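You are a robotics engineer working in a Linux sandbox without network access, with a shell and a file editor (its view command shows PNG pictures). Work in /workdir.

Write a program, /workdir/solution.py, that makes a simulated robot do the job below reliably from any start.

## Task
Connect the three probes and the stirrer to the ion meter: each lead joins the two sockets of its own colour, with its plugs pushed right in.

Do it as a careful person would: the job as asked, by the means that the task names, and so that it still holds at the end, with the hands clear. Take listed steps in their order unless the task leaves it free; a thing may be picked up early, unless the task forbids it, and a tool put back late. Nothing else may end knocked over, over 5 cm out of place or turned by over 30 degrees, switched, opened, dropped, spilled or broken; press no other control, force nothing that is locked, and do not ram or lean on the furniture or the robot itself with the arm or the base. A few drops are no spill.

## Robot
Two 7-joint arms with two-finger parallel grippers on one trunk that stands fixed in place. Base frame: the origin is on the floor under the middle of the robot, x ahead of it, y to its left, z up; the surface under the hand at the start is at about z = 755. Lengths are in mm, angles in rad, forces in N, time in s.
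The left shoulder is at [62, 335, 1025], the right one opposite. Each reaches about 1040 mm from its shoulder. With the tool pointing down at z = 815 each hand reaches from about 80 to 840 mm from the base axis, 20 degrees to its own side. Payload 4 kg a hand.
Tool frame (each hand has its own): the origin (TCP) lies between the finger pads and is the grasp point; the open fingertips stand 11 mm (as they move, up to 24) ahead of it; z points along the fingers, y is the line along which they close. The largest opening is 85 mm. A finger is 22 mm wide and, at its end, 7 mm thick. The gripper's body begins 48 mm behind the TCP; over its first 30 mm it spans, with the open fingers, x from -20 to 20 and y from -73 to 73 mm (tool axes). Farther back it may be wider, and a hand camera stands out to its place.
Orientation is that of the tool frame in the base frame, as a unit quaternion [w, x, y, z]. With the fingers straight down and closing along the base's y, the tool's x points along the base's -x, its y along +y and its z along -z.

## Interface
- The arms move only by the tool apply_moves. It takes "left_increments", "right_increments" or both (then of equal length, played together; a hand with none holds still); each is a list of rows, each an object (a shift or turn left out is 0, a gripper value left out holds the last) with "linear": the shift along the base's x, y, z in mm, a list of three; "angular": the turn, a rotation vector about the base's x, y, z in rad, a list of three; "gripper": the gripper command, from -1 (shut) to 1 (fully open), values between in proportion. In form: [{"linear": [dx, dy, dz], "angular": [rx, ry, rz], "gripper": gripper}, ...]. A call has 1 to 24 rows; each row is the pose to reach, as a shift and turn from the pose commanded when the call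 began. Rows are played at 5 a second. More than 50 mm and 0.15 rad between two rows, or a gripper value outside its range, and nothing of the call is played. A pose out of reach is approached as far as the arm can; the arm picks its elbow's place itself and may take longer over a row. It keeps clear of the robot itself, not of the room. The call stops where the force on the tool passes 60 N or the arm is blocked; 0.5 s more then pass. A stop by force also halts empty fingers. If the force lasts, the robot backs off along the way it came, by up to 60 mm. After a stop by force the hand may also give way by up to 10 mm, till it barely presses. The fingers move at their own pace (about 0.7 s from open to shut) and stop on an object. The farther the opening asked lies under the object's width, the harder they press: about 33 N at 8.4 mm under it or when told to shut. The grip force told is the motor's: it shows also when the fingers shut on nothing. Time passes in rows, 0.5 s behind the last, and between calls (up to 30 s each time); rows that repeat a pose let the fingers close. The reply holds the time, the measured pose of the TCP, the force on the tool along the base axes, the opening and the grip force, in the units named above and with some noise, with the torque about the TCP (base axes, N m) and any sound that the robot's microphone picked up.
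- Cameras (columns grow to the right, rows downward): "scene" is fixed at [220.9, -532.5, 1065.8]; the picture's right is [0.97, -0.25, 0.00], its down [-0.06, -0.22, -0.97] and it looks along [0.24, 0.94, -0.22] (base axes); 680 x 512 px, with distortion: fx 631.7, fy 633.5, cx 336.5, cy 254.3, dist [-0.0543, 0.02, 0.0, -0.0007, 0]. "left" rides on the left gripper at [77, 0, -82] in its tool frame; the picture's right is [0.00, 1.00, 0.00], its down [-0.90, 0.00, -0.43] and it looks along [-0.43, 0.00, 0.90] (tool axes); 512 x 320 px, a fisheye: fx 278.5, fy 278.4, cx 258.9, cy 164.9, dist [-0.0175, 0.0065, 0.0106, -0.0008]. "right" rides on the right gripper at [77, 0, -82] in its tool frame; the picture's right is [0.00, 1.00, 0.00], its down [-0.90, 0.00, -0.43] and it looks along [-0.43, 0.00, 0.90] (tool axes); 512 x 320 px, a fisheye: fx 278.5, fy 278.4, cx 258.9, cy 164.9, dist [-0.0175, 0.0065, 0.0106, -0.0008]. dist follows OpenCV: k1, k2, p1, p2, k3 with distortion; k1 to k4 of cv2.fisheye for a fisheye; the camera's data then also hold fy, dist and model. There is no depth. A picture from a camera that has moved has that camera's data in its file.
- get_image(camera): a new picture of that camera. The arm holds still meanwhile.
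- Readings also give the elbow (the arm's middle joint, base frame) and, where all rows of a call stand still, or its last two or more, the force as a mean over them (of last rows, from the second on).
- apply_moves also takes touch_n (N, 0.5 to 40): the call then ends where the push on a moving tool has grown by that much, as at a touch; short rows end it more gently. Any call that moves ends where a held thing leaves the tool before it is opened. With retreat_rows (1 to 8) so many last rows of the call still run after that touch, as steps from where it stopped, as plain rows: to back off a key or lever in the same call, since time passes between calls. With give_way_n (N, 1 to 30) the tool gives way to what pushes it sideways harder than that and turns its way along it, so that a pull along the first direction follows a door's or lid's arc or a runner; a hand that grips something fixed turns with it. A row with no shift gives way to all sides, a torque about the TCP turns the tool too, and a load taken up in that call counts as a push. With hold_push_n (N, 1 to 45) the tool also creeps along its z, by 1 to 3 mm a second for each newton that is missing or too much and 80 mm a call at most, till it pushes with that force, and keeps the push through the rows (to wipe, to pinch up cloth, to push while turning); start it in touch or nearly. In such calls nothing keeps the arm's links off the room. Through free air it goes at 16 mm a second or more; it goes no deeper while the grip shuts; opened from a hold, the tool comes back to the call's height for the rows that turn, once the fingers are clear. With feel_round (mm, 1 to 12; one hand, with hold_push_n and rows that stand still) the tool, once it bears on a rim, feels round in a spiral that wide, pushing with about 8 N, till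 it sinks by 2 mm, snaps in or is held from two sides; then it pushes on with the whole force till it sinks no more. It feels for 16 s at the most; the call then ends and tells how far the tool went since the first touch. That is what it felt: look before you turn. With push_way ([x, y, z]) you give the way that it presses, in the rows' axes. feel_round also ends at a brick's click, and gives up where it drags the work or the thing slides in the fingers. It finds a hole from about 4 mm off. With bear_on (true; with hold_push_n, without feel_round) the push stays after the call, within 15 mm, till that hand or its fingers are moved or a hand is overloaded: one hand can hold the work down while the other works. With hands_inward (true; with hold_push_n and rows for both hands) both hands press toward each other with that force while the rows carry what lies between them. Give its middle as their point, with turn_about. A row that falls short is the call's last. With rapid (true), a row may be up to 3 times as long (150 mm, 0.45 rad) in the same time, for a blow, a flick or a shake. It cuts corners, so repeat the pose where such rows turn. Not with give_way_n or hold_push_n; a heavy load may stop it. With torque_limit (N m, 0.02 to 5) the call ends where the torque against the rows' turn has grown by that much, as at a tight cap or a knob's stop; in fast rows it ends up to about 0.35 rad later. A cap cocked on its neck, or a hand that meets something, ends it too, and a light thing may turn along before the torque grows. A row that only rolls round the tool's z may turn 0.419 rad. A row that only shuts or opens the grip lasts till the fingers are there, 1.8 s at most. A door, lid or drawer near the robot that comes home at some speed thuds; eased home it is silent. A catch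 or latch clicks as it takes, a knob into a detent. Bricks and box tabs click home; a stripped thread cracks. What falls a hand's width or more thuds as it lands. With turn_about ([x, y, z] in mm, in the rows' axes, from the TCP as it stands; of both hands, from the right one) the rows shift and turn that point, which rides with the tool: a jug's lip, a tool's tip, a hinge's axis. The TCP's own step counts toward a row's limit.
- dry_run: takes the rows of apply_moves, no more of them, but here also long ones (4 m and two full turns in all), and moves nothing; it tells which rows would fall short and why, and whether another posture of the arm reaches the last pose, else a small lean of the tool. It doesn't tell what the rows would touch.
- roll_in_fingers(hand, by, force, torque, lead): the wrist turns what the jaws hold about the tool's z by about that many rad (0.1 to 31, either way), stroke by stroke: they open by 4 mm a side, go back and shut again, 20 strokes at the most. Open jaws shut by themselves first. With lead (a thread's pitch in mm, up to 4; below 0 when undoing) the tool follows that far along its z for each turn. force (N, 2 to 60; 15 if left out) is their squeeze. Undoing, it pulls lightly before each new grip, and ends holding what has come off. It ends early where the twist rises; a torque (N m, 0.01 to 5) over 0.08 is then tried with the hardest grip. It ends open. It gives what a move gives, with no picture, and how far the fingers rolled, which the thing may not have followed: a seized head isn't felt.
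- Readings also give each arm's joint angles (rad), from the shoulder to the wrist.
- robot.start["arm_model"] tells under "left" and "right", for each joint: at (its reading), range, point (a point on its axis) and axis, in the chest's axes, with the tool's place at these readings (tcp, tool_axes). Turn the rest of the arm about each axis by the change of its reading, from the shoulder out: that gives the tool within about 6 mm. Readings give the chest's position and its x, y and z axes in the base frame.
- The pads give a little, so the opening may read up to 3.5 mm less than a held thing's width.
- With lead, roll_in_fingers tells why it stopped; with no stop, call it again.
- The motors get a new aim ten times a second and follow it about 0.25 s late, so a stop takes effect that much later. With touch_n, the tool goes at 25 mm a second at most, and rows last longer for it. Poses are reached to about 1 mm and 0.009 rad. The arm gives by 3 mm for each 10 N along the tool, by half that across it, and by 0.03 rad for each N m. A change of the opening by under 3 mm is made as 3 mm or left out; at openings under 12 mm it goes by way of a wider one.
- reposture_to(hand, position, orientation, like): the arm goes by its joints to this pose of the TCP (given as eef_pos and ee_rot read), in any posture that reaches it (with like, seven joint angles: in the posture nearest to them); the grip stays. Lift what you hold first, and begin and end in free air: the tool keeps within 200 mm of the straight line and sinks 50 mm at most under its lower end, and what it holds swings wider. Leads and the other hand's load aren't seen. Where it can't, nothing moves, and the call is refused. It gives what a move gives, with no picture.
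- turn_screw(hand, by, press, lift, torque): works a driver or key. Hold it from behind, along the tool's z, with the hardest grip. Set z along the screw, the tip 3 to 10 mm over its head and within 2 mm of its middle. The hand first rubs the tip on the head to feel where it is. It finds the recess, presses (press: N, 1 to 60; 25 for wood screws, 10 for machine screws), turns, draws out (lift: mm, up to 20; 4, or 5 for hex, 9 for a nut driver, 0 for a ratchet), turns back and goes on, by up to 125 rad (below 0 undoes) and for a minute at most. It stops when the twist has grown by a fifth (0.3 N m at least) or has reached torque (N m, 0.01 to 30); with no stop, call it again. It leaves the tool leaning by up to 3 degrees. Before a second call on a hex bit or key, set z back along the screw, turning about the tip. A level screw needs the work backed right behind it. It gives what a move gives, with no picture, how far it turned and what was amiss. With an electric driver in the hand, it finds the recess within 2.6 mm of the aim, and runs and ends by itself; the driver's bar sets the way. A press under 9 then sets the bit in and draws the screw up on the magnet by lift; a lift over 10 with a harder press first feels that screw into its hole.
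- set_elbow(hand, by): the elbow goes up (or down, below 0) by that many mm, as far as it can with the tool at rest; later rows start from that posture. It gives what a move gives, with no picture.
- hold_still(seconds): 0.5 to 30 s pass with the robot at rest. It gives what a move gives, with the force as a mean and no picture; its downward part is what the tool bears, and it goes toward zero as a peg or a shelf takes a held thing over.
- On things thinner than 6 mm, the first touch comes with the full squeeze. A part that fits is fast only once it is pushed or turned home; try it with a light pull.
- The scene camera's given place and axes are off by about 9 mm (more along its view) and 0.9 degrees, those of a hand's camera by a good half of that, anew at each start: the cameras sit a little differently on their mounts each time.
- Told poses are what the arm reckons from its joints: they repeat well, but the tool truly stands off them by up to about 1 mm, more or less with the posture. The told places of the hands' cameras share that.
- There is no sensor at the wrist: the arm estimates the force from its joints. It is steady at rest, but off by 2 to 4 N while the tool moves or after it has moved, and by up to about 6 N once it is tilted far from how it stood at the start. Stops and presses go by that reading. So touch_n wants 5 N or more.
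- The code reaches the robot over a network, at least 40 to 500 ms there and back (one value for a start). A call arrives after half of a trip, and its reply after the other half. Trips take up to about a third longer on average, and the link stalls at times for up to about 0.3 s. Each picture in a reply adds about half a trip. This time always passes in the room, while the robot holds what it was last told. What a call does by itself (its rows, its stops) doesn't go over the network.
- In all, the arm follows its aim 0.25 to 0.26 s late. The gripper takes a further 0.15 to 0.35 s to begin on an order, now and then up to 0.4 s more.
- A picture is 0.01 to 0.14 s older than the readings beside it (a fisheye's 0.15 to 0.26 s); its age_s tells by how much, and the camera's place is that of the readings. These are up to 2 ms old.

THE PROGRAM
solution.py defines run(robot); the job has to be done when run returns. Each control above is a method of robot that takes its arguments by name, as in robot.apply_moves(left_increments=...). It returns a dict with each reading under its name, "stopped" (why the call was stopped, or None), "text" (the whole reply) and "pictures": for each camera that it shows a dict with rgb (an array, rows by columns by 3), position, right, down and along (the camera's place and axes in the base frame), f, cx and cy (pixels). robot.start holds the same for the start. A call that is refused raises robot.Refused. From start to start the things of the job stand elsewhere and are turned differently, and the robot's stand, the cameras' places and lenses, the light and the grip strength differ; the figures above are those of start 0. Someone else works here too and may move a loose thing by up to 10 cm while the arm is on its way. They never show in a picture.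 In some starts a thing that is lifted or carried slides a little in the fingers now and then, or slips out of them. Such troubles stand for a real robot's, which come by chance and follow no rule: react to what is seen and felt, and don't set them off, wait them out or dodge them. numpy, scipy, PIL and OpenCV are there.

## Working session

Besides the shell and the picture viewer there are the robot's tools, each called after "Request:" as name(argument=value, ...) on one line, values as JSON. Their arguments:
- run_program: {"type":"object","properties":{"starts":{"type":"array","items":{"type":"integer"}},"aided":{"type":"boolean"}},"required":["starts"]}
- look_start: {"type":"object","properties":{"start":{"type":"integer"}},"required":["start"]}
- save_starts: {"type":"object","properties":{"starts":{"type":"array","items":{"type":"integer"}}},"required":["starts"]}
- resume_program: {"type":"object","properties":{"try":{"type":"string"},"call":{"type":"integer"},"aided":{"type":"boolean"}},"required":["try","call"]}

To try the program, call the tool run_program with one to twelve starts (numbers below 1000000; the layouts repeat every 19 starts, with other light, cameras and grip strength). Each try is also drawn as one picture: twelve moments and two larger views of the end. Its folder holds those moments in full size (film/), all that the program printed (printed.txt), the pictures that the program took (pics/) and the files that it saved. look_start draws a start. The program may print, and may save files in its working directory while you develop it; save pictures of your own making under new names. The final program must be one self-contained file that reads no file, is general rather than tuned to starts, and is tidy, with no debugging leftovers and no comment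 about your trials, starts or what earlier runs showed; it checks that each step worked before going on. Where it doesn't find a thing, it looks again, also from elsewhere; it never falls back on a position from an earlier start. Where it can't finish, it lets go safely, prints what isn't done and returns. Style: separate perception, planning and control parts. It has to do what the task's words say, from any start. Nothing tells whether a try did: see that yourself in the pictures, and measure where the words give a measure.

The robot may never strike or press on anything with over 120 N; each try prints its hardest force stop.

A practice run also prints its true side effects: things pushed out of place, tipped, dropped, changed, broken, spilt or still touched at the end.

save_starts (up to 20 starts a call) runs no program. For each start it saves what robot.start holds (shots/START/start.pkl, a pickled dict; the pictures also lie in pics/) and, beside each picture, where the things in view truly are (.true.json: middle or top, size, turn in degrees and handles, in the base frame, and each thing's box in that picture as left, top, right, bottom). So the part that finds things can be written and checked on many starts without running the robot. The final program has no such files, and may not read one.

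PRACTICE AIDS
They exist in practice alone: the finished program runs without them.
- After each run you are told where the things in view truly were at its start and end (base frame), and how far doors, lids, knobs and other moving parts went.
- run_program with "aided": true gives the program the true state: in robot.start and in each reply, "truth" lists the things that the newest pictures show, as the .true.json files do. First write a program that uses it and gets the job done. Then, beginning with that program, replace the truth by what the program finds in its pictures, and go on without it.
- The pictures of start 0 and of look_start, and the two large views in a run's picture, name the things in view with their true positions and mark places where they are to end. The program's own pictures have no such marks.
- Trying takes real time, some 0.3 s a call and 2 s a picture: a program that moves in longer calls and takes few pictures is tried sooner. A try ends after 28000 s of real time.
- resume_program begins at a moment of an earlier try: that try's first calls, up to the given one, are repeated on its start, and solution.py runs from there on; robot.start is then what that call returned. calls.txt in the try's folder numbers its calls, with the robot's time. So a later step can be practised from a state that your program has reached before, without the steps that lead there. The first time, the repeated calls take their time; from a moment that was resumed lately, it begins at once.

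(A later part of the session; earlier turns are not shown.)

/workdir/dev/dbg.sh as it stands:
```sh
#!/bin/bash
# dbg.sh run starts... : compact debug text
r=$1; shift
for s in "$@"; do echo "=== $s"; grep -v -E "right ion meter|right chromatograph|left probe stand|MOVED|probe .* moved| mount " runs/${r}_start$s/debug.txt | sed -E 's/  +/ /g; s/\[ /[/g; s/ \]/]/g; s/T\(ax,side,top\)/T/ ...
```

Request:
run_program(starts=[100,412,858,1014,1111,1207,1304,1402,1517,1613,1704,1810], aided=true)

```text
start 100: the program ran to its end; ended at 965 s after 594 calls; force stops 0; side effects: none; picture: runs/022_start100/film.png
truly, at the start (base frame, mm): yellow lead middle [443.0, 173.0, 758.0]; yellow lead plug middle [460.0, -65.0, 761.0], turned 2.0 degrees; yellow lead plug middle [415.0, 409.0, 761.0], turned 0.0 degrees; blue lead middle [429.0, 251.0, 758.0]; blue lead plug middle [428.0, 10.0, 761.0], turned 0.0 degrees; blue lead plug middle [431.0, 492.0, 761.0], turned 2.0 degrees; red lead middle [501.0, 217.0, 758.0]; red lead plug middle [515.0, -24.0, 761.0], turned 3.0 degrees; red lead plug middle [490.0, 458.0, 761.0], turned 3.0 degrees; green lead middle [538.0, 260.0, 758.0]; green lead plug middle [559.0, 19.0, 761.0], turned 5.0 degrees; green lead plug middle [521.0, 501.0, 761.0], turned 5.0 degrees; probe stand middle [701.0, 356.0, 837.0], turned -83.0 degrees; autosampler drawer middle [653.0, -202.0, 959.0], slid to 0.0 (shut 0.0, open 150.0); liquid chromatograph power switch middle [575.0, -110.0, 809.0], turned to 24.0 degrees (shut 0.0, open 24.0); liquid chromatograph pump key middle [576.0, -170.0, 838.0], slid to -0.0 (shut 0.0, open 3.0)
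truly, at the end (base frame, mm): yellow lead middle [616.0, 212.0, 855.0]; yellow lead plug middle [647.0, 103.0, 789.0], turned 38.0 degrees; yellow lead plug middle [680.0, 313.0, 934.0], turned 161.0 degrees; blue lead middle [607.0, 293.0, 860.0]; blue lead plug middle [649.0, 195.0, 789.0], turned 83.0 degrees; blue lead plug middle [671.0, 393.0, 933.0], turned 162.0 degrees; red lead middle [520.0, 176.0, 771.0]; red lead plug middle [646.0, 57.0, 789.0], turned 88.0 degrees; red lead plug middle [613.0, 305.0, 789.0], turned -82.0 degrees; green lead middle [612.0, 279.0, 826.0]; green lead plug middle [648.0, 149.0, 789.0], turned -21.0 degrees; green lead plug middle [675.0, 353.0, 934.0], turned 162.0 degrees; autosampler drawer middle [653.0, -202.0, 959.0], slid to 0.0 (shut 0.0, open 150.0); liquid chromatograph prime key middle [576.0, -220.0, 838.0], slid to -0.0 (shut 0.0, open 3.0); liquid chromatograph pump key middle [576.0, -170.0, 838.0], slid to -0.0 (shut 0.0, open 3.0); liquid chromatograph power switch middle [575.0, -110.0, 809.0], turned to 24.0 degrees (shut 0.0, open 24.0)
truly, parts that move: autosampler drawer slides from 0 (shut) to 150 (open) mm: 0 at the start, 0 to 0 on the way, 0 at the end; liquid chromatograph power switch turns from 0 (shut) to 24 (open) degrees: 24 at the start, 24 to 24 on the way, 24 at the end; liquid chromatograph pump key slides from 0 (shut) to 3 (open) mm: -0 at the start, -0 to -0 on the way, -0 at the end; liquid chromatograph stop key slides from 0 (shut) to 3 (open) mm: -0 at the start, -0 to -0 on the way, -0 at the end; liquid chromatograph prime key slides from 0 (shut) to 3 (open) mm: -0 at the start, -0 to -0 on the way, -0 at the end; liquid chromatograph inject key slides from 0 (shut) to 3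 (open) mm: -0 at the start, -0 to -0 on the way, -0 at the end

start 412: the program ran to its end; ended at 838 s after 514 calls; force stops 0; side effects: none; picture: runs/022_start412/film.png
truly, at the start (base frame, mm): yellow lead middle [356.0, 85.0, 758.0]; yellow lead plug middle [371.0, -156.0, 761.0], turned 3.0 degrees; yellow lead plug middle [345.0, 327.0, 761.0], turned 3.0 degrees; blue lead middle [397.0, 158.0, 758.0]; blue lead plug middle [406.0, -84.0, 761.0], turned 2.0 degrees; blue lead plug middle [391.0, 399.0, 761.0], turned 2.0 degrees; red lead middle [469.0, 130.0, 758.0]; red lead plug middle [474.0, -112.0, 761.0], turned 1.0 degrees; red lead plug middle [468.0, 372.0, 761.0], turned 1.0 degrees; green lead middle [501.0, 203.0, 758.0]; green lead plug middle [495.0, -39.0, 761.0], turned -2.0 degrees; green lead plug middle [511.0, 444.0, 761.0], turned -2.0 degrees; probe stand middle [677.0, 338.0, 837.0], turned -91.0 degrees; autosampler drawer middle [603.0, -252.0, 959.0], slid to 0.0 (shut 0.0, open 150.0); liquid chromatograph power switch middle [525.0, -160.0, 809.0], turned to 24.0 degrees (shut 0.0, open 24.0); liquid chromatograph pump key middle [526.0, -220.0, 838.0], slid to -0.0 (shut 0.0, open 3.0)
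truly, at the end (base frame, mm): yellow lead middle [568.0, 191.0, 862.0]; yellow lead plug middle [565.0, 67.0, 789.0], turned 42.0 degrees; yellow lead plug middle [650.0, 298.0, 933.0], turned 155.0 degrees; blue lead middle [560.0, 275.0, 868.0]; blue lead plug middle [571.0, 159.0, 789.0], turned -63.0 degrees; blue lead plug middle [651.0, 378.0, 933.0], turned 155.0 degrees; red lead middle [475.0, 139.0, 777.0]; red lead plug middle [561.0, 21.0, 789.0], turned 15.0 degrees; red lead plug middle [583.0, 299.0, 789.0], turned -91.0 degrees; green lead middle [553.0, 236.0, 855.0]; green lead plug middle [568.0, 113.0, 789.0], turned 51.0 degrees; green lead plug middle [651.0, 338.0, 933.0], turned 155.0 degrees; autosampler drawer middle [603.0, -252.0, 959.0], slid to 0.0 (shut 0.0, open 150.0); liquid chromatograph prime key middle [526.0, -270.0, 838.0], slid to -0.0 (shut 0.0, open 3.0); liquid chromatograph power switch middle [525.0, -160.0, 809.0], turned to 24.0 degrees (shut 0.0, open 24.0); water eluent bottle middle [730.0, -220.0, 1301.0], turned -90.0 degrees
truly, parts that move: autosampler drawer slides from 0 (shut) to 150 (open) mm: 0 at the start, 0 to 0 on the way, 0 at the end; liquid chromatograph power switch turns from 0 (shut) to 24 (open) degrees: 24 at the start, 24 to 24 on the way, 24 at the end; liquid chromatograph pump key slides from 0 (shut) to 3 (open) mm: -0 at the start, -0 to -0 on the way, -0 at the end; liquid chromatograph stop key slides from 0 (shut) to 3 (open) mm: -0 at the start, -0 to -0 on the way, -0 at the end; liquid chromatograph inject key slides from 0 (shut) to 3 (open) mm: -0 at the start, -0 to -0 on the way, -0 at the end; liquid chromatograph prime key slides from 0 (shut) to 3 (open) mm: -0 at the start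, -0 to -0 on the way, -0 at the end; liquid chromatograph purge dial turns from 0 (shut) to 90 (open) degrees: 0 at the start, 0 to 0 on the way, 0 at the end

start 858: the program ran to its end; ended at 829 s after 504 calls; force stops 0; side effects: none; picture: runs/022_start858/film.png
truly, at the start (base frame, mm): yellow lead middle [355.0, 147.0, 758.0]; yellow lead plug middle [365.0, -95.0, 761.0], turned 2.0 degrees; yellow lead plug middle [348.0, 389.0, 761.0], turned 2.0 degrees; blue lead middle [377.0, 254.0, 758.0]; blue lead plug middle [378.0, 12.0, 761.0], turned 0.0 degrees; blue lead plug middle [380.0, 495.0, 761.0], turned 0.0 degrees; red lead middle [442.0, 232.0, 758.0]; red lead plug middle [452.0, -9.0, 761.0], turned 2.0 degrees; red lead plug middle [437.0, 474.0, 761.0], turned 2.0 degrees; green lead middle [485.0, 152.0, 758.0]; green lead plug middle [466.0, -89.0, 761.0], turned -5.0 degrees; green lead plug middle [508.0, 392.0, 761.0], turned -5.0 degrees; autosampler drawer middle [603.0, -202.0, 959.0], slid to 0.0 (shut 0.0, open 150.0); liquid chromatograph pump key middle [526.0, -170.0, 838.0], slid to -0.0 (shut 0.0, open 3.0); liquid chromatograph power switch middle [525.0, -110.0, 809.0], turned to 24.0 degrees (shut 0.0, open 24.0); liquid chromatograph prime key middle [526.0, -220.0, 838.0], slid to -0.0 (shut 0.0, open 3.0)
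truly, at the end (base frame, mm): yellow lead middle [563.0, 199.0, 841.0]; yellow lead plug middle [567.0, 83.0, 789.0], turned 55.0 degrees; yellow lead plug middle [634.0, 269.0, 933.0], turned 155.0 degrees; blue lead middle [556.0, 276.0, 857.0]; blue lead plug middle [603.0, 167.0, 789.0], turned 66.0 degrees; blue lead plug middle [634.0, 349.0, 933.0], turned 157.0 degrees; red lead middle [484.0, 213.0, 771.0]; red lead plug middle [549.0, 40.0, 789.0], turned 65.0 degrees; red lead plug middle [567.0, 270.0, 789.0], turned -91.0 degrees; green lead middle [567.0, 253.0, 829.0]; green lead plug middle [585.0, 125.0, 789.0], turned 64.0 degrees; green lead plug middle [635.0, 309.0, 933.0], turned -116.0 degrees; liquid chromatograph stop key middle [526.0, -365.0, 1103.0], slid to -0.0 (shut 0.0, open 3.0); liquid chromatograph inject key middle [526.0, -365.0, 1139.0], slid to -0.0 (shut 0.0, open 3.0); autosampler drawer middle [603.0, -202.0, 959.0], slid to 0.0 (shut 0.0, open 150.0); liquid chromatograph prime key middle [526.0, -220.0, 838.0], slid to -0.0 (shut 0.0, open 3.0)
truly, parts that move: autosampler drawer slides from 0 (shut) to 150 (open) mm: 0 at the start, 0 to 0 on the way, 0 at the end; liquid chromatograph pump key slides from 0 (shut) to 3 (open) mm: -0 at the start, -0 to -0 on the way, -0 at the end; liquid chromatograph power switch turns from 0 (shut) to 24 (open) degrees: 24 at the start, 24 to 24 on the way, 24 at the end; liquid chromatograph prime key slides from 0 (shut) to 3 (open) mm: -0 at the start, -0 to -0 on the way, -0 at the end; liquid chromatograph stop key slides from 0 (shut) to 3 (open) mm: -0 at the start, -0 to -0 on the way, -0 at the end; liquid chromatograph inject key slides from 0 (shut) to 3 (open) mm: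 -0 at the start, -0 to -0 on the way, -0 at the end

start 1014: the program ran to its end; ended at 795 s after 474 calls; force stops 0; side effects: none; picture: runs/022_start1014/film.png
truly, at the start (base frame, mm): yellow lead middle [385.0, 146.0, 760.0]; yellow lead plug middle [394.0, -96.0, 761.0], turned -178.0 degrees; yellow lead plug middle [362.0, 387.0, 761.0], turned 13.0 degrees; blue lead middle [378.0, 198.0, 758.0]; blue lead plug middle [358.0, -32.0, 761.0], turned 15.0 degrees; blue lead plug middle [396.0, 434.0, 761.0], turned 8.0 degrees; red lead middle [429.0, 231.0, 758.0]; red lead plug middle [433.0, -11.0, 761.0], turned 1.0 degrees; red lead plug middle [429.0, 473.0, 761.0], turned 1.0 degrees; green lead middle [496.0, 260.0, 758.0]; green lead plug middle [509.0, 19.0, 761.0], turned 3.0 degrees; green lead plug middle [488.0, 502.0, 761.0], turned 3.0 degrees; liquid chromatograph power switch middle [525.0, -110.0, 809.0], turned to 24.0 degrees (shut 0.0, open 24.0); autosampler drawer middle [603.0, -202.0, 959.0], slid to 0.0 (shut 0.0, open 150.0); liquid chromatograph pump key middle [526.0, -170.0, 838.0], slid to -0.0 (shut 0.0, open 3.0); liquid chromatograph prime key middle [526.0, -220.0, 838.0], slid to -0.0 (shut 0.0, open 3.0)
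truly, at the end (base frame, mm): yellow lead middle [569.0, 191.0, 845.0]; yellow lead plug middle [586.0, 71.0, 789.0], turned -86.0 degrees; yellow lead plug middle [631.0, 294.0, 933.0], turned 160.0 degrees; blue lead middle [546.0, 267.0, 863.0]; blue lead plug middle [581.0, 163.0, 789.0], turned 15.0 degrees; blue lead plug middle [623.0, 373.0, 933.0], turned 162.0 degrees; red lead middle [476.0, 121.0, 773.0]; red lead plug middle [589.0, 25.0, 789.0], turned 88.0 degrees; red lead plug middle [564.0, 287.0, 789.0], turned -85.0 degrees; green lead middle [552.0, 238.0, 846.0]; green lead plug middle [583.0, 117.0, 789.0], turned 3.0 degrees; green lead plug middle [627.0, 334.0, 933.0], turned 163.0 degrees; autosampler drawer middle [603.0, -202.0, 959.0], slid to 0.0 (shut 0.0, open 150.0); liquid chromatograph pump key middle [526.0, -170.0, 838.0], slid to -0.0 (shut 0.0, open 3.0); liquid chromatograph power switch middle [525.0, -110.0, 809.0], turned to 24.0 degrees (shut 0.0, open 24.0); liquid chromatograph purge dial middle [504.0, -370.0, 825.0], turned to 0.0 degrees (shut 0.0, open 90.0)
truly, parts that move: liquid chromatograph power switch turns from 0 (shut) to 24 (open) degrees: 24 at the start, 24 to 24 on the way, 24 at the end; autosampler drawer slides from 0 (shut) to 150 (open) mm: 0 at the start, 0 to 0 on the way, 0 at the end; liquid chromatograph pump key slides from 0 (shut) to 3 (open) mm: -0 at the start, -0 to -0 on the way, -0 at the end; liquid chromatograph prime key slides from 0 (shut) to 3 (open) mm: -0 at the start, -0 to -0 on the way, -0 at the end; liquid chromatograph stop key slides from 0 (shut) to 3 (open) mm: -0 at the start, -0 to -0 on the way, -0 at the end; liquid chromatograph inject key slides from 0 (shut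) to 3 (open) mm: -0 at the start, -0 to -0 on the way, -0 at the end; liquid chromatograph purge dial turns from 0 (shut) to 90 (open) degrees: 0 at the start, 0 to 0 on the way, 0 at the end

start 1111: the program ran to its end; ended at 787 s after 489 calls; force stops 0; side effects: none; picture: runs/022_start1111/film.png
truly, at the start (base frame, mm): yellow lead middle [362.0, 217.0, 758.0]; yellow lead plug middle [332.0, -23.0, 761.0], turned -12.0 degrees; yellow lead plug middle [376.0, 458.0, 761.0], turned -2.0 degrees; blue lead middle [382.0, 107.0, 757.0]; blue lead plug middle [347.0, -132.0, 761.0], turned -10.0 degrees; blue lead plug middle [428.0, 344.0, 761.0], turned -4.0 degrees; red lead middle [433.0, 99.0, 758.0]; red lead plug middle [483.0, -135.0, 761.0], turned 14.0 degrees; red lead plug middle [377.0, 333.0, 761.0], turned 29.0 degrees; green lead middle [462.0, 213.0, 758.0]; green lead plug middle [473.0, -29.0, 761.0], turned 2.0 degrees; green lead plug middle [456.0, 454.0, 761.0], turned 2.0 degrees; probe stand middle [641.0, 332.0, 837.0], turned -78.0 degrees; autosampler drawer middle [603.0, -252.0, 959.0], slid to 0.0 (shut 0.0, open 150.0); liquid chromatograph power switch middle [525.0, -160.0, 809.0], turned to 24.0 degrees (shut 0.0, open 24.0); liquid chromatograph pump key middle [526.0, -220.0, 838.0], slid to -0.0 (shut 0.0, open 3.0)
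truly, at the end (base frame, mm): yellow lead middle [559.0, 196.0, 853.0]; yellow lead plug middle [565.0, 75.0, 789.0], turned -10.0 degrees; yellow lead plug middle [624.0, 287.0, 933.0], turned 167.0 degrees; blue lead middle [547.0, 276.0, 856.0]; blue lead plug middle [586.0, 164.0, 789.0], turned 71.0 degrees; blue lead plug middle [606.0, 366.0, 934.0], turned -148.0 degrees; red lead middle [442.0, 144.0, 770.0]; red lead plug middle [554.0, 30.0, 789.0], turned -19.0 degrees; red lead plug middle [558.0, 273.0, 789.0], turned -80.0 degrees; green lead middle [553.0, 252.0, 838.0]; green lead plug middle [575.0, 120.0, 789.0], turned -18.0 degrees; green lead plug middle [616.0, 327.0, 933.0], turned 167.0 degrees; autosampler drawer middle [603.0, -252.0, 959.0], slid to 0.0 (shut 0.0, open 150.0); liquid chromatograph prime key middle [526.0, -270.0, 838.0], slid to -0.0 (shut 0.0, open 3.0); liquid chromatograph power switch middle [525.0, -160.0, 809.0], turned to 24.0 degrees (shut 0.0, open 24.0); water eluent bottle middle [730.0, -220.0, 1301.0], turned -90.0 degrees
truly, parts that move: autosampler drawer slides from 0 (shut) to 150 (open) mm: 0 at the start, 0 to 0 on the way, 0 at the end; liquid chromatograph power switch turns from 0 (shut) to 24 (open) degrees: 24 at the start, 24 to 24 on the way, 24 at the end; liquid chromatograph pump key slides from 0 (shut) to 3 (open) mm: -0 at the start, -0 to -0 on the way, -0 at the end; liquid chromatograph stop key slides from 0 (shut) to 3 (open) mm: -0 at the start, -0 to -0 on the way, -0 at the end; liquid chromatograph prime key slides from 0 (shut) to 3 (open) mm: -0 at the start, -0 to -0 on the way, -0 at the end; liquid chromatograph inject key slides from 0 (shut) to 3 (open) mm: -0 at the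 start, -0 to -0 on the way, -0 at the end

start 1207: the program ran to its end; ended at 791 s after 480 calls; force stops 0; side effects: none; picture: runs/022_start1207/film.png
truly, at the start (base frame, mm): yellow lead middle [448.0, 205.0, 758.0]; yellow lead plug middle [430.0, -36.0, 761.0], turned -4.0 degrees; yellow lead plug middle [470.0, 445.0, 761.0], turned -5.0 degrees; blue lead middle [520.0, 160.0, 759.0]; blue lead plug middle [505.0, -80.0, 761.0], turned -9.0 degrees; blue lead plug middle [524.0, 400.0, 761.0], turned -4.0 degrees; red lead middle [514.0, 85.0, 758.0]; red lead plug middle [451.0, -144.0, 761.0], turned -16.0 degrees; red lead plug middle [550.0, 321.0, 761.0], turned -5.0 degrees; green lead middle [562.0, 91.0, 758.0]; green lead plug middle [519.0, -147.0, 761.0], turned -11.0 degrees; green lead plug middle [609.0, 328.0, 761.0], turned -11.0 degrees; liquid chromatograph pump key middle [626.0, -220.0, 838.0], slid to -0.0 (shut 0.0, open 3.0); liquid chromatograph power switch middle [625.0, -160.0, 809.0], turned to 24.0 degrees (shut 0.0, open 24.0); autosampler drawer middle [703.0, -252.0, 959.0], slid to 0.0 (shut 0.0, open 150.0); liquid chromatograph prime key middle [626.0, -270.0, 838.0], slid to -0.0 (shut 0.0, open 3.0)
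truly, at the end (base frame, mm): yellow lead middle [673.0, 217.0, 855.0]; yellow lead plug middle [681.0, 62.0, 789.0], turned 80.0 degrees; yellow lead plug middle [766.0, 289.0, 933.0], turned -172.0 degrees; blue lead middle [651.0, 301.0, 851.0]; blue lead plug middle [686.0, 153.0, 789.0], turned 85.0 degrees; blue lead plug middle [724.0, 357.0, 934.0], turned -128.0 degrees; red lead middle [580.0, 121.0, 771.0]; red lead plug middle [678.0, 15.0, 789.0], turned 86.0 degrees; red lead plug middle [709.0, 253.0, 789.0], turned 122.0 degrees; green lead middle [666.0, 252.0, 843.0]; green lead plug middle [683.0, 108.0, 789.0], turned 84.0 degrees; green lead plug middle [745.0, 323.0, 934.0], turned -127.0 degrees; liquid chromatograph pump key middle [626.0, -220.0, 838.0], slid to -0.0 (shut 0.0, open 3.0); liquid chromatograph prime key middle [626.0, -270.0, 838.0], slid to -0.0 (shut 0.0, open 3.0); autosampler drawer middle [703.0, -252.0, 959.0], slid to 0.0 (shut 0.0, open 150.0); liquid chromatograph power switch middle [625.0, -160.0, 809.0], turned to 24.0 degrees (shut 0.0, open 24.0)
truly, parts that move: liquid chromatograph pump key slides from 0 (shut) to 3 (open) mm: -0 at the start, -0 to -0 on the way, -0 at the end; liquid chromatograph power switch turns from 0 (shut) to 24 (open) degrees: 24 at the start, 24 to 24 on the way, 24 at the end; autosampler drawer slides from 0 (shut) to 150 (open) mm: 0 at the start, 0 to 0 on the way, 0 at the end; liquid chromatograph prime key slides from 0 (shut) to 3 (open) mm: -0 at the start, -0 to -0 on the way, -0 at the end; liquid chromatograph stop key slides from 0 (shut) to 3 (open) mm: -0 at the start, -0 to -0 on the way, -0 at the end; liquid chromatograph inject key slides from 0 (shut) to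 3 (open) mm: -0 at the start, -0 to -0 on the way, -0 at the end; liquid chromatograph purge dial turns from 0 (shut) to 90 (open) degrees: 0 at the start, 0 to 0 on the way, 0 at the end; column cabinet drawer slides from 0 (shut) to 360 (open) mm: 0 at the start, 0 to 0 on the way, 0 at the end

start 1304: the program ran to its end; ended at 1017 s after 582 calls; force stops 0; side effects: none; picture: runs/022_start1304/film.png
truly, at the start (base frame, mm): yellow lead middle [359.0, 167.0, 758.0]; yellow lead plug middle [369.0, -75.0, 761.0], turned 2.0 degrees; yellow lead plug middle [354.0, 409.0, 761.0], turned 2.0 degrees; blue lead middle [472.0, 80.0, 758.0]; blue lead plug middle [464.0, -162.0, 761.0], turned -2.0 degrees; blue lead plug middle [483.0, 321.0, 761.0], turned -2.0 degrees; red lead middle [430.0, 98.0, 758.0]; red lead plug middle [430.0, -143.0, 761.0], turned 0.0 degrees; red lead plug middle [433.0, 340.0, 761.0], turned 0.0 degrees; green lead middle [505.0, 215.0, 758.0]; green lead plug middle [502.0, -27.0, 761.0], turned -1.0 degrees; green lead plug middle [512.0, 456.0, 761.0], turned -1.0 degrees; liquid chromatograph power switch middle [525.0, -160.0, 809.0], turned to 24.0 degrees (shut 0.0, open 24.0); liquid chromatograph pump key middle [526.0, -220.0, 838.0], slid to -0.0 (shut 0.0, open 3.0); autosampler drawer middle [603.0, -252.0, 959.0], slid to 0.0 (shut 0.0, open 150.0); probe stand middle [624.0, 315.0, 837.0], turned -90.0 degrees
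truly, at the end (base frame, mm): yellow lead middle [533.0, 146.0, 852.0]; yellow lead plug middle [565.0, 32.0, 789.0], turned 8.0 degrees; yellow lead plug middle [598.0, 275.0, 933.0], turned 155.0 degrees; blue lead middle [545.0, 221.0, 903.0]; blue lead plug middle [544.0, 121.0, 789.0], turned 137.0 degrees; blue lead plug middle [599.0, 355.0, 934.0], turned -69.0 degrees; red lead middle [461.0, 124.0, 779.0]; red lead plug middle [576.0, -13.0, 789.0], turned 37.0 degrees; red lead plug middle [531.0, 275.0, 789.0], turned -89.0 degrees; green lead middle [520.0, 193.0, 851.0]; green lead plug middle [554.0, 77.0, 788.0], turned 31.0 degrees; green lead plug middle [598.0, 315.0, 934.0], turned 154.0 degrees; liquid chromatograph stop key middle [526.0, -415.0, 1103.0], slid to -0.0 (shut 0.0, open 3.0); liquid chromatograph inject key middle [526.0, -415.0, 1139.0], slid to -0.0 (shut 0.0, open 3.0); autosampler drawer middle [603.0, -252.0, 959.0], slid to 0.0 (shut 0.0, open 150.0); liquid chromatograph pump key middle [526.0, -220.0, 838.0], slid to -0.0 (shut 0.0, open 3.0)
truly, parts that move: liquid chromatograph power switch turns from 0 (shut) to 24 (open) degrees: 24 at the start, 24 to 24 on the way, 24 at the end; liquid chromatograph pump key slides from 0 (shut) to 3 (open) mm: -0 at the start, -0 to -0 on the way, -0 at the end; autosampler drawer slides from 0 (shut) to 150 (open) mm: 0 at the start, 0 to 0 on the way, 0 at the end; liquid chromatograph prime key slides from 0 (shut) to 3 (open) mm: -0 at the start, -0 to -0 on the way, -0 at the end; liquid chromatograph stop key slides from 0 (shut) to 3 (open) mm: -0 at the start, -0 to -0 on the way, -0 at the end; column cabinet drawer slides from 0 (shut) to 360 (open) mm: 0 at the start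, 0 to 0 on the way, 0 at the end; liquid chromatograph inject key slides from 0 (shut) to 3 (open) mm: -0 at the start, -0 to -0 on the way, -0 at the end

start 1402: the program ran to its end; ended at 827 s after 514 calls; force stops 0; side effects: none; picture: runs/022_start1402/film.png
truly, at the start (base frame, mm): yellow lead middle [463.0, 183.0, 758.0]; yellow lead plug middle [463.0, -58.0, 761.0], turned 0.0 degrees; yellow lead plug middle [467.0, 425.0, 761.0], turned 0.0 degrees; blue lead middle [519.0, 207.0, 759.0]; blue lead plug middle [510.0, -34.0, 761.0], turned 81.0 degrees; blue lead plug middle [521.0, 448.0, 761.0], turned -3.0 degrees; red lead middle [515.0, 74.0, 758.0]; red lead plug middle [490.0, -161.0, 761.0], turned 2.0 degrees; red lead plug middle [544.0, 311.0, 761.0], turned 81.0 degrees; green lead middle [571.0, 104.0, 758.0]; green lead plug middle [543.0, -136.0, 761.0], turned -7.0 degrees; green lead plug middle [602.0, 343.0, 761.0], turned -7.0 degrees; liquid chromatograph power switch middle [625.0, -160.0, 809.0], turned to 24.0 degrees (shut 0.0, open 24.0); liquid chromatograph pump key middle [626.0, -220.0, 838.0], slid to -0.0 (shut 0.0, open 3.0); liquid chromatograph prime key middle [626.0, -270.0, 838.0], slid to -0.0 (shut 0.0, open 3.0); autosampler drawer middle [703.0, -252.0, 959.0], slid to 0.0 (shut 0.0, open 150.0)
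truly, at the end (base frame, mm): yellow lead middle [650.0, 190.0, 855.0]; yellow lead plug middle [668.0, 47.0, 789.0], turned 86.0 degrees; yellow lead plug middle [745.0, 248.0, 933.0], turned -174.0 degrees; blue lead middle [629.0, 270.0, 849.0]; blue lead plug middle [671.0, 139.0, 789.0], turned -49.0 degrees; blue lead plug middle [704.0, 316.0, 933.0], turned -174.0 degrees; red lead middle [563.0, 99.0, 770.0]; red lead plug middle [667.0, 0.0, 789.0], turned 18.0 degrees; red lead plug middle [687.0, 213.0, 789.0], turned 123.0 degrees; green lead middle [641.0, 225.0, 839.0]; green lead plug middle [669.0, 93.0, 789.0], turned 85.0 degrees; green lead plug middle [725.0, 282.0, 933.0], turned -84.0 degrees; autosampler drawer middle [703.0, -252.0, 959.0], slid to 0.0 (shut 0.0, open 150.0); liquid chromatograph power switch middle [625.0, -160.0, 809.0], turned to 24.0 degrees (shut 0.0, open 24.0); liquid chromatograph purge dial middle [604.0, -420.0, 825.0], turned to 0.0 degrees (shut 0.0, open 90.0)
truly, parts that move: liquid chromatograph power switch turns from 0 (shut) to 24 (open) degrees: 24 at the start, 24 to 24 on the way, 24 at the end; liquid chromatograph pump key slides from 0 (shut) to 3 (open) mm: -0 at the start, -0 to -0 on the way, -0 at the end; liquid chromatograph prime key slides from 0 (shut) to 3 (open) mm: -0 at the start, -0 to -0 on the way, -0 at the end; autosampler drawer slides from 0 (shut) to 150 (open) mm: 0 at the start, 0 to 0 on the way, 0 at the end; liquid chromatograph stop key slides from 0 (shut) to 3 (open) mm: -0 at the start, -0 to -0 on the way, -0 at the end; liquid chromatograph inject key slides from 0 (shut) to 3 (open) mm: -0 at the start, -0 to -0 on the way, -0 at the end; column cabinet drawer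 slides from 0 (shut) to 360 (open) mm: 0 at the start, 0 to 0 on the way, 0 at the end; liquid chromatograph purge dial turns from 0 (shut) to 90 (open) degrees: 0 at the start, 0 to 0 on the way, 0 at the end

start 1517: the program ran to its end; ended at 880 s after 511 calls; force stops 0; side effects: none; picture: runs/022_start1517/film.png
truly, at the start (base frame, mm): yellow lead middle [372.0, 91.0, 758.0]; yellow lead plug middle [400.0, -149.0, 761.0], turned 6.0 degrees; yellow lead plug middle [347.0, 331.0, 761.0], turned 7.0 degrees; blue lead middle [380.0, 130.0, 759.0]; blue lead plug middle [344.0, -106.0, 761.0], turned -2.0 degrees; blue lead plug middle [403.0, 368.0, 761.0], turned -1.0 degrees; red lead middle [415.0, 198.0, 758.0]; red lead plug middle [372.0, -40.0, 761.0], turned 73.0 degrees; red lead plug middle [449.0, 438.0, 761.0], turned -10.0 degrees; green lead middle [459.0, 130.0, 758.0]; green lead plug middle [444.0, -112.0, 761.0], turned -4.0 degrees; green lead plug middle [478.0, 371.0, 761.0], turned -4.0 degrees; liquid chromatograph power switch middle [525.0, -160.0, 809.0], turned to 24.0 degrees (shut 0.0, open 24.0); liquid chromatograph pump key middle [526.0, -220.0, 838.0], slid to -0.0 (shut 0.0, open 3.0); autosampler drawer middle [603.0, -252.0, 959.0], slid to 0.0 (shut 0.0, open 150.0); liquid chromatograph prime key middle [526.0, -270.0, 838.0], slid to -0.0 (shut 0.0, open 3.0)
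truly, at the end (base frame, mm): yellow lead middle [506.0, 141.0, 857.0]; yellow lead plug middle [530.0, 38.0, 789.0], turned 48.0 degrees; yellow lead plug middle [598.0, 249.0, 933.0], turned 154.0 degrees; blue lead middle [515.0, 229.0, 875.0]; blue lead plug middle [532.0, 130.0, 789.0], turned 37.0 degrees; blue lead plug middle [606.0, 328.0, 934.0], turned 154.0 degrees; red lead middle [455.0, 106.0, 783.0]; red lead plug middle [529.0, -8.0, 789.0], turned 98.0 degrees; red lead plug middle [531.0, 255.0, 789.0], turned -94.0 degrees; green lead middle [505.0, 190.0, 857.0]; green lead plug middle [531.0, 85.0, 789.0], turned 56.0 degrees; green lead plug middle [602.0, 288.0, 934.0], turned -161.0 degrees; liquid chromatograph stop key middle [526.0, -415.0, 1103.0], slid to -0.0 (shut 0.0, open 3.0); liquid chromatograph inject key middle [526.0, -415.0, 1139.0], slid to -0.0 (shut 0.0, open 3.0); autosampler drawer middle [603.0, -252.0, 959.0], slid to 0.0 (shut 0.0, open 150.0); liquid chromatograph pump key middle [526.0, -220.0, 838.0], slid to -0.0 (shut 0.0, open 3.0)
truly, parts that move: liquid chromatograph power switch turns from 0 (shut) to 24 (open) degrees: 24 at the start, 24 to 24 on the way, 24 at the end; liquid chromatograph pump key slides from 0 (shut) to 3 (open) mm: -0 at the start, -0 to -0 on the way, -0 at the end; autosampler drawer slides from 0 (shut) to 150 (open) mm: 0 at the start, 0 to 0 on the way, 0 at the end; liquid chromatograph prime key slides from 0 (shut) to 3 (open) mm: -0 at the start, -0 to -0 on the way, -0 at the end; liquid chromatograph stop key slides from 0 (shut) to 3 (open) mm: -0 at the start, -0 to -0 on the way, -0 at the end; liquid chromatograph inject key slides from 0 (shut) to 3 (open) mm: -0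 at the start, -0 to -0 on the way, -0 at the end; column cabinet drawer slides from 0 (shut) to 360 (open) mm: 0 at the start, 0 to 0 on the way, 0 at the end; liquid chromatograph purge dial turns from 0 (shut) to 90 (open) degrees: 0 at the start, 0 to 0 on the way, 0 at the end

start 1613: the program ran to its end; ended at 1499 s after 799 calls; force stops 0; side effects: none; picture: runs/022_start1613/film.png
truly, at the start (base frame, mm): yellow lead middle [286.0, 127.0, 758.0]; yellow lead plug middle [302.0, -114.0, 761.0], turned 3.0 degrees; yellow lead plug middle [275.0, 369.0, 761.0], turned 3.0 degrees; blue lead middle [318.0, 226.0, 758.0]; blue lead plug middle [333.0, -16.0, 761.0], turned 3.0 degrees; blue lead plug middle [307.0, 467.0, 761.0], turned 3.0 degrees; red lead middle [391.0, 179.0, 758.0]; red lead plug middle [387.0, -63.0, 761.0], turned -1.0 degrees; red lead plug middle [399.0, 421.0, 761.0], turned -1.0 degrees; green lead middle [453.0, 260.0, 758.0]; green lead plug middle [448.0, 18.0, 761.0], turned -1.0 degrees; green lead plug middle [462.0, 501.0, 761.0], turned -1.0 degrees; liquid chromatograph power switch middle [475.0, -110.0, 809.0], turned to 24.0 degrees (shut 0.0, open 24.0); liquid chromatograph pump key middle [476.0, -170.0, 838.0], slid to -0.0 (shut 0.0, open 3.0); autosampler drawer middle [553.0, -202.0, 959.0], slid to 0.0 (shut 0.0, open 150.0); ion meter middle [584.0, 114.0, 794.0], turned -97.0 degrees
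truly, at the end (base frame, mm): yellow lead middle [294.0, 116.0, 725.0]; yellow lead plug middle [483.0, 104.0, 790.0], turned -147.0 degrees; yellow lead plug middle [225.0, 125.0, 527.0], turned 173.0 degrees; blue lead middle [473.0, 299.0, 859.0]; blue lead plug middle [495.0, 195.0, 789.0], turned 76.0 degrees; blue lead plug middle [566.0, 383.0, 933.0], turned 155.0 degrees; red lead middle [376.0, 167.0, 772.0]; red lead plug middle [478.0, 58.0, 789.0], turned -23.0 degrees; red lead plug middle [495.0, 305.0, 789.0], turned -92.0 degrees; green lead middle [471.0, 270.0, 847.0]; green lead plug middle [490.0, 149.0, 789.0], turned 76.0 degrees; green lead plug middle [564.0, 343.0, 933.0], turned 156.0 degrees; autosampler drawer middle [553.0, -202.0, 959.0], slid to 0.0 (shut 0.0, open 150.0); liquid chromatograph prime key middle [476.0, -220.0, 838.0], slid to -0.0 (shut 0.0, open 3.0); liquid chromatograph pump key middle [476.0, -170.0, 838.0], slid to -0.0 (shut 0.0, open 3.0); liquid chromatograph power switch middle [475.0, -110.0, 809.0], turned to 24.0 degrees (shut 0.0, open 24.0)
truly, parts that move: liquid chromatograph power switch turns from 0 (shut) to 24 (open) degrees: 24 at the start, 24 to 24 on the way, 24 at the end; liquid chromatograph pump key slides from 0 (shut) to 3 (open) mm: -0 at the start, -0 to -0 on the way, -0 at the end; autosampler drawer slides from 0 (shut) to 150 (open) mm: 0 at the start, 0 to 0 on the way, 0 at the end; liquid chromatograph prime key slides from 0 (shut) to 3 (open) mm: -0 at the start, -0 to -0 on the way, -0 at the end; liquid chromatograph stop key slides from 0 (shut) to 3 (open) mm: -0 at the start, -0 to -0 on the way, -0 at the end; liquid chromatograph inject key slides from 0 (shut) to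 3 (open) mm: -0 at the start, -0 to -0 on the way, -0 at the end; column cabinet drawer slides from 0 (shut) to 360 (open) mm: 0 at the start, 0 to 0 on the way, 0 at the end

start 1704: the program ran to its end; ended at 876 s after 501 calls; force stops 0; side effects: none; picture: runs/022_start1704/film.png
truly, at the start (base frame, mm): yellow lead middle [356.0, 85.0, 758.0]; yellow lead plug middle [371.0, -156.0, 761.0], turned 3.0 degrees; yellow lead plug middle [345.0, 327.0, 761.0], turned 3.0 degrees; blue lead middle [397.0, 158.0, 758.0]; blue lead plug middle [406.0, -84.0, 761.0], turned 2.0 degrees; blue lead plug middle [391.0, 399.0, 761.0], turned 2.0 degrees; red lead middle [469.0, 130.0, 758.0]; red lead plug middle [474.0, -112.0, 761.0], turned 1.0 degrees; red lead plug middle [468.0, 372.0, 761.0], turned 1.0 degrees; green lead middle [501.0, 203.0, 758.0]; green lead plug middle [495.0, -39.0, 761.0], turned -2.0 degrees; green lead plug middle [511.0, 444.0, 761.0], turned -2.0 degrees; probe stand middle [677.0, 338.0, 837.0], turned -91.0 degrees; autosampler drawer middle [603.0, -252.0, 959.0], slid to 0.0 (shut 0.0, open 150.0); liquid chromatograph power switch middle [525.0, -160.0, 809.0], turned to 24.0 degrees (shut 0.0, open 24.0); liquid chromatograph pump key middle [526.0, -220.0, 838.0], slid to -0.0 (shut 0.0, open 3.0)
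truly, at the end (base frame, mm): yellow lead middle [568.0, 191.0, 862.0]; yellow lead plug middle [565.0, 67.0, 789.0], turned 38.0 degrees; yellow lead plug middle [651.0, 298.0, 933.0], turned 154.0 degrees; blue lead middle [562.0, 276.0, 866.0]; blue lead plug middle [571.0, 159.0, 789.0], turned -12.0 degrees; blue lead plug middle [651.0, 378.0, 933.0], turned 155.0 degrees; red lead middle [475.0, 138.0, 776.0]; red lead plug middle [561.0, 21.0, 789.0], turned 10.0 degrees; red lead plug middle [583.0, 298.0, 789.0], turned -91.0 degrees; green lead middle [555.0, 237.0, 853.0]; green lead plug middle [568.0, 113.0, 789.0], turned -28.0 degrees; green lead plug middle [651.0, 338.0, 933.0], turned 155.0 degrees; autosampler drawer middle [603.0, -252.0, 959.0], slid to 0.0 (shut 0.0, open 150.0); liquid chromatograph prime key middle [526.0, -270.0, 838.0], slid to -0.0 (shut 0.0, open 3.0); liquid chromatograph power switch middle [525.0, -160.0, 809.0], turned to 24.0 degrees (shut 0.0, open 24.0); liquid chromatograph purge dial middle [504.0, -420.0, 825.0], turned to 0.0 degrees (shut 0.0, open 90.0)
truly, parts that move: autosampler drawer slides from 0 (shut) to 150 (open) mm: 0 at the start, 0 to 0 on the way, 0 at the end; liquid chromatograph power switch turns from 0 (shut) to 24 (open) degrees: 24 at the start, 24 to 24 on the way, 24 at the end; liquid chromatograph pump key slides from 0 (shut) to 3 (open) mm: -0 at the start, -0 to -0 on the way, -0 at the end; liquid chromatograph prime key slides from 0 (shut) to 3 (open) mm: -0 at the start, -0 to -0 on the way, -0 at the end; liquid chromatograph stop key slides from 0 (shut) to 3 (open) mm: -0 at the start, -0 to -0 on the way, -0 at the end; liquid chromatograph inject key slides from 0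 (shut) to 3 (open) mm: -0 at the start, -0 to -0 on the way, -0 at the end; column cabinet drawer slides from 0 (shut) to 360 (open) mm: 0 at the start, 0 to 0 on the way, 0 at the end; liquid chromatograph purge dial turns from 0 (shut) to 90 (open) degrees: 0 at the start, 0 to 0 on the way, 0 at the end

start 1810: the program ran to its end; ended at 840 s after 510 calls; force stops 0; side effects: none; picture: runs/022_start1810/film.png
truly, at the start (base frame, mm): yellow lead middle [443.0, 174.0, 758.0]; yellow lead plug middle [460.0, -64.0, 761.0], turned 2.0 degrees; yellow lead plug middle [414.0, 409.0, 761.0], turned 0.0 degrees; blue lead middle [429.0, 251.0, 758.0]; blue lead plug middle [428.0, 10.0, 761.0], turned 0.0 degrees; blue lead plug middle [430.0, 492.0, 761.0], turned 2.0 degrees; red lead middle [501.0, 217.0, 758.0]; red lead plug middle [515.0, -24.0, 761.0], turned 3.0 degrees; red lead plug middle [490.0, 459.0, 761.0], turned 3.0 degrees; green lead middle [538.0, 261.0, 758.0]; green lead plug middle [559.0, 20.0, 761.0], turned 5.0 degrees; green lead plug middle [521.0, 502.0, 761.0], turned 5.0 degrees; liquid chromatograph power switch middle [575.0, -110.0, 809.0], turned to 24.0 degrees (shut 0.0, open 24.0); liquid chromatograph pump key middle [576.0, -170.0, 838.0], slid to -0.0 (shut 0.0, open 3.0); liquid chromatograph prime key middle [576.0, -220.0, 838.0], slid to -0.0 (shut 0.0, open 3.0); autosampler drawer middle [653.0, -202.0, 959.0], slid to 0.0 (shut 0.0, open 150.0)
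truly, at the end (base frame, mm): yellow lead middle [615.0, 213.0, 855.0]; yellow lead plug middle [647.0, 103.0, 789.0], turned 44.0 degrees; yellow lead plug middle [680.0, 314.0, 933.0], turned 161.0 degrees; blue lead middle [607.0, 295.0, 857.0]; blue lead plug middle [648.0, 195.0, 789.0], turned 83.0 degrees; blue lead plug middle [670.0, 393.0, 933.0], turned 162.0 degrees; red lead middle [520.0, 166.0, 771.0]; red lead plug middle [646.0, 57.0, 789.0], turned 88.0 degrees; red lead plug middle [613.0, 305.0, 789.0], turned -83.0 degrees; green lead middle [609.0, 277.0, 838.0]; green lead plug middle [648.0, 149.0, 789.0], turned 14.0 degrees; green lead plug middle [675.0, 354.0, 933.0], turned 162.0 degrees; autosampler drawer middle [653.0, -202.0, 959.0], slid to 0.0 (shut 0.0, open 150.0); liquid chromatograph prime key middle [576.0, -220.0, 838.0], slid to -0.0 (shut 0.0, open 3.0); liquid chromatograph pump key middle [576.0, -170.0, 838.0], slid to -0.0 (shut 0.0, open 3.0); liquid chromatograph power switch middle [575.0, -110.0, 809.0], turned to 24.0 degrees (shut 0.0, open 24.0)
truly, parts that move: liquid chromatograph power switch turns from 0 (shut) to 24 (open) degrees: 24 at the start, 24 to 24 on the way, 24 at the end; liquid chromatograph pump key slides from 0 (shut) to 3 (open) mm: -0 at the start, -0 to -0 on the way, -0 at the end; liquid chromatograph prime key slides from 0 (shut) to 3 (open) mm: -0 at the start, -0 to -0 on the way, -0 at the end; autosampler drawer slides from 0 (shut) to 150 (open) mm: 0 at the start, 0 to 0 on the way, 0 at the end; liquid chromatograph stop key slides from 0 (shut) to 3 (open) mm: -0 at the start, -0 to -0 on the way, -0 at the end; liquid chromatograph inject key slides from 0 (shut) to 3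 (open) mm: -0 at the start, -0 to -0 on the way, -0 at the end
```

```bash
cd /workdir && W=220 dev/dbg.sh 022 1613 | grep -v -E "brace \[|feel 0 0 .*F" | head -80
```

```text
=== 1613
[72] pick right green [447. 17.] -90 tilt/skew [50. 32.] -2.5 cost 6.2 T [448.0, 18.0, 761.0] -1.0 90
[78] height -1.2 opening 12.0 grip 38.6
[106] SNAP 1 0 6.7@17 10.8@17 12.6@24 tip [1. 1.2] F [-1.9 -4.4] T [-1.7 -1. -0.9] tilt 89
[125] pick right blue [331.9 -15.7] -88 T [333.0, -16.0, 761.0] 3.0 90
[133] height 0.3 opening 12.0 grip 38.9
[140] sight moved [-2.5 -0.1] -0.1
[161] SNAP 1 0 5.7@15 10.0@17 10.4@26 tip [0.6 0.6] F [-1.6 -2.2] T [0.4 -1.5 -0.3] tilt 90
[180] pick right yellow [301.2 -113.6] -87 T [302.0, -114.0, 761.0] 3.0 90
[186] height 0.1 opening 12.0 grip 38.7
[189] held: back 26.1 side 0.6 opening 12.0 T [-0.2 -1.2 -0.1] tilt 90
[213] SNAP 1 0 9.6@11 10.0@22 tip [1.1 0.4] F [-0.3 -0.7] T [0.1 -0.7 -0.1] tilt 90
[231] pick right red [386. -62.6] -89 T [387.0, -63.0, 761.0] -2.0 90
[237] height 0.2 opening 12.0 grip 38.8
[270] SNAP 1 0 5.1@17 5.5@20 9.7@20 10.1@25 tip [0.7 0.5] F [-3.4 -5.7] T [-0.4 -1.1 -0.] tilt 90
[297] pick right red [397.6 420.5] 82 tilt/skew [25. 0.] 2.5 cost 0.2 T [398.0, 421.0, 761.0] -9.0 90
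[306] height -0.0 opening 12.0 grip 38.6
[336] SNAP 1 0 9.7@18 tip [0.3 0.5] F [-3. -6.9] T [0.8 -0.8 -0.4] tilt 90
[354] yellow left [265.9 383.] 61 cost inf +0.0
[357] yellow left [267.7 383.9] 59 cost inf +0.0
[361] yellow left [265. 381.9] 61 cost inf +0.0
[366] fetch left yellow end [270. 174.] len 219+150 pinch [286.2 154.] 133 cost 0.0 to [330.4 -16.6 871.4]
[378] aside 0.3 height 0.3 opening 2.4
# 380 left hand out of reach, approached as far as the arm can: row 7 (row 7: the arm would meet the other arm; short by 5.0 mm and 0.017 rad)
[380] drawn to [320.2 24.2 870.5] F [2.4 1.5 -1.4] opening 2.8
# 381 stopped in row 10 (left hand): the force on the tool changed by as much as was asked
[389] yellow left [256.6 276.7] 84 cost inf +2.4
[392] yellow left [257.1 279.8] 86 cost inf +2.4
[396] yellow left [256.2 276.2] 88 cost inf +2.4
[401] yellow left [257.9 281.1] 86 cost inf +2.4
[401] fetch left yellow end [270. 75.] len 247+150 pinch [302.3 24.1] 128 cost 3.4 to [413.7 242.9 871.4]
[413] aside 7.6 height 0.9 opening 2.8
[415] drawn to [411. 240.9 872.7] F [0.1 -0.2 0.3] opening 2.8
# 416 stopped in row 10 (left hand): the force on the tool changed by as much as was asked
[436] fetch left yellow end [270. 180.] len 213+150 pinch [348.2 127.4] 126 cost 8.0 to [374.5 97.8 871.4]
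[445] aside 6.4 height 1.6 opening 0.0
[447] drawn to [375. 97.2 871.4] F [0.2 0.9 -2.] opening 0.0
# 448 stopped in row 10 (left hand): the force on the tool changed by as much as was asked
[468] fetch left yellow end [270. 180.] len 213+150 pinch [383.6 123.6] -12 cost 8.0 to [412.8 87.1 871.4]
[484] aside -6.2 height 0.8 opening 2.0
# 485 stopped in row 3 (left hand): the force on the tool changed by as much as was asked
# 486 stopped in row 5 (left hand): the force on the tool changed by as much as was asked
the left hand was stopped: stopped in row 3 (left hand): the force on the tool changed by as much as was asked
[507] fetch left yellow end [270. 159.] len 209+150 pinch [284.9 111.4] 141 cost 8.0 to [375.6 27.6 871.4]
the yellow cord is no longer where it was
[528] pick left green [461.4 482.9] 55 T [463.0, 483.0, 761.0] -36.0 90
[537] height 0.7 opening 12.4 grip 38.8
[540] held: back 28.1 side -0.4 opening 12.4 T [-1.8 1.4 -0.8] tilt 90
# 543 reposture_to REFUSED it found no way there; nothing moved
[557] SNAP 1 0 6.2@16 6.8@22 11.0@18 11.1@25 tip [0.3 0.3] F [2.7 -0.7] T [-1.2 0.7 -0.5] tilt 1
[562] risky way [496. 375.2 972.1] [349. 418.7 974.8] risk 14 ends [33, 135]
[575] pick left blue [308.2 482.1] 73 tilt/skew [25. 20.] 0.0 cost 2.1 T [310.0, 482.0, 761.0] -18.0 90
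[581] height -0.4 opening 12.0 grip 38.7
[584] held: back 28.9 side -0.7 opening 12.0 T [-2.8 1.1 -0.6] tilt 90
# 588 reposture_to REFUSED it found no way there; nothing moved
[603] SNAP 1 0 6.2@15 6.9@21 11.6@17 12.7@24 tip [-0.2 0.6] F [1.6 0.3] T [-2.7 1.4 -1.2] tilt 0
[607] risky way [496.7 414. 969.9] [349. 418.7 974.8] risk 18 ends [32, 118]
[625] fetch left yellow end [270. 159.] len 209+150 pinch [330. 120.] 180 cost 8.8 to [380.9 36.7 871.4]
[638] aside 11.7 height 0.7 opening 3.2
# 639 stopped in row 3 (left hand): the force on the tool changed by as much as was asked
# 640 stopped in row 5 (left hand): the force on the tool changed by as much as was asked
the left hand was stopped: stopped in row 3 (left hand): the force on the tool changed by as much as was asked
[672] fetch left yellow end [270. 138.] len 203+150 pinch [357.1 94.1] 8 cost 8.0 to [405.7 34.2 871.4]
the yellow cord is no longer where it was
there is no room to draw on the yellow cord
[710] fetch left yellow end [270. 138.] len 203+150 pinch [287.7 115.] 163 cost 8.0 to [378.9 32.8 871.4]
[724] aside 17.4 height 0.8 opening 0.0
# 725 stopped in row 4 (left hand): the force on the tool changed by as much as was asked
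# 726 stopped in row 6 (left hand): the force on the tool changed by as much as was asked
the left hand was stopped: stopped in row 4 (left hand): the force on the tool changed by as much as was asked
[758] fetch left yellow end [270. 120.] len 197+150 pinch [350.7 83.8] 195 cost 9.6 to [396.5 173.6 871.4]
the yellow cord is no longer where it was
[780] fetch left yellow end [270. 120.] len 197+150 pinch [359.9 103.7] 14 cost 8.0 to [408.6 81.5 871.4]
[790] aside -12.0 height 0.2 opening 2.8
# 791 stopped in row 3 (left hand): the force on the tool changed by as much as was asked
# 792 stopped in row 5 (left hand): the force on the tool changed by as much as was asked
the left hand was stopped: stopped in row 3 (left hand): the force on the tool changed by as much as was asked
Not done: no plug in the probe stand's socket of colour yellow.
[799] DONE {'yellow', 'green', 'blue', 'red'} {'green', 'red', 'blue'} ['heard: snap', 'heard: snap', 'heard: snap', 'heard: snap', 'heard: snap', 'heard: snap', 'heard: snap']
```

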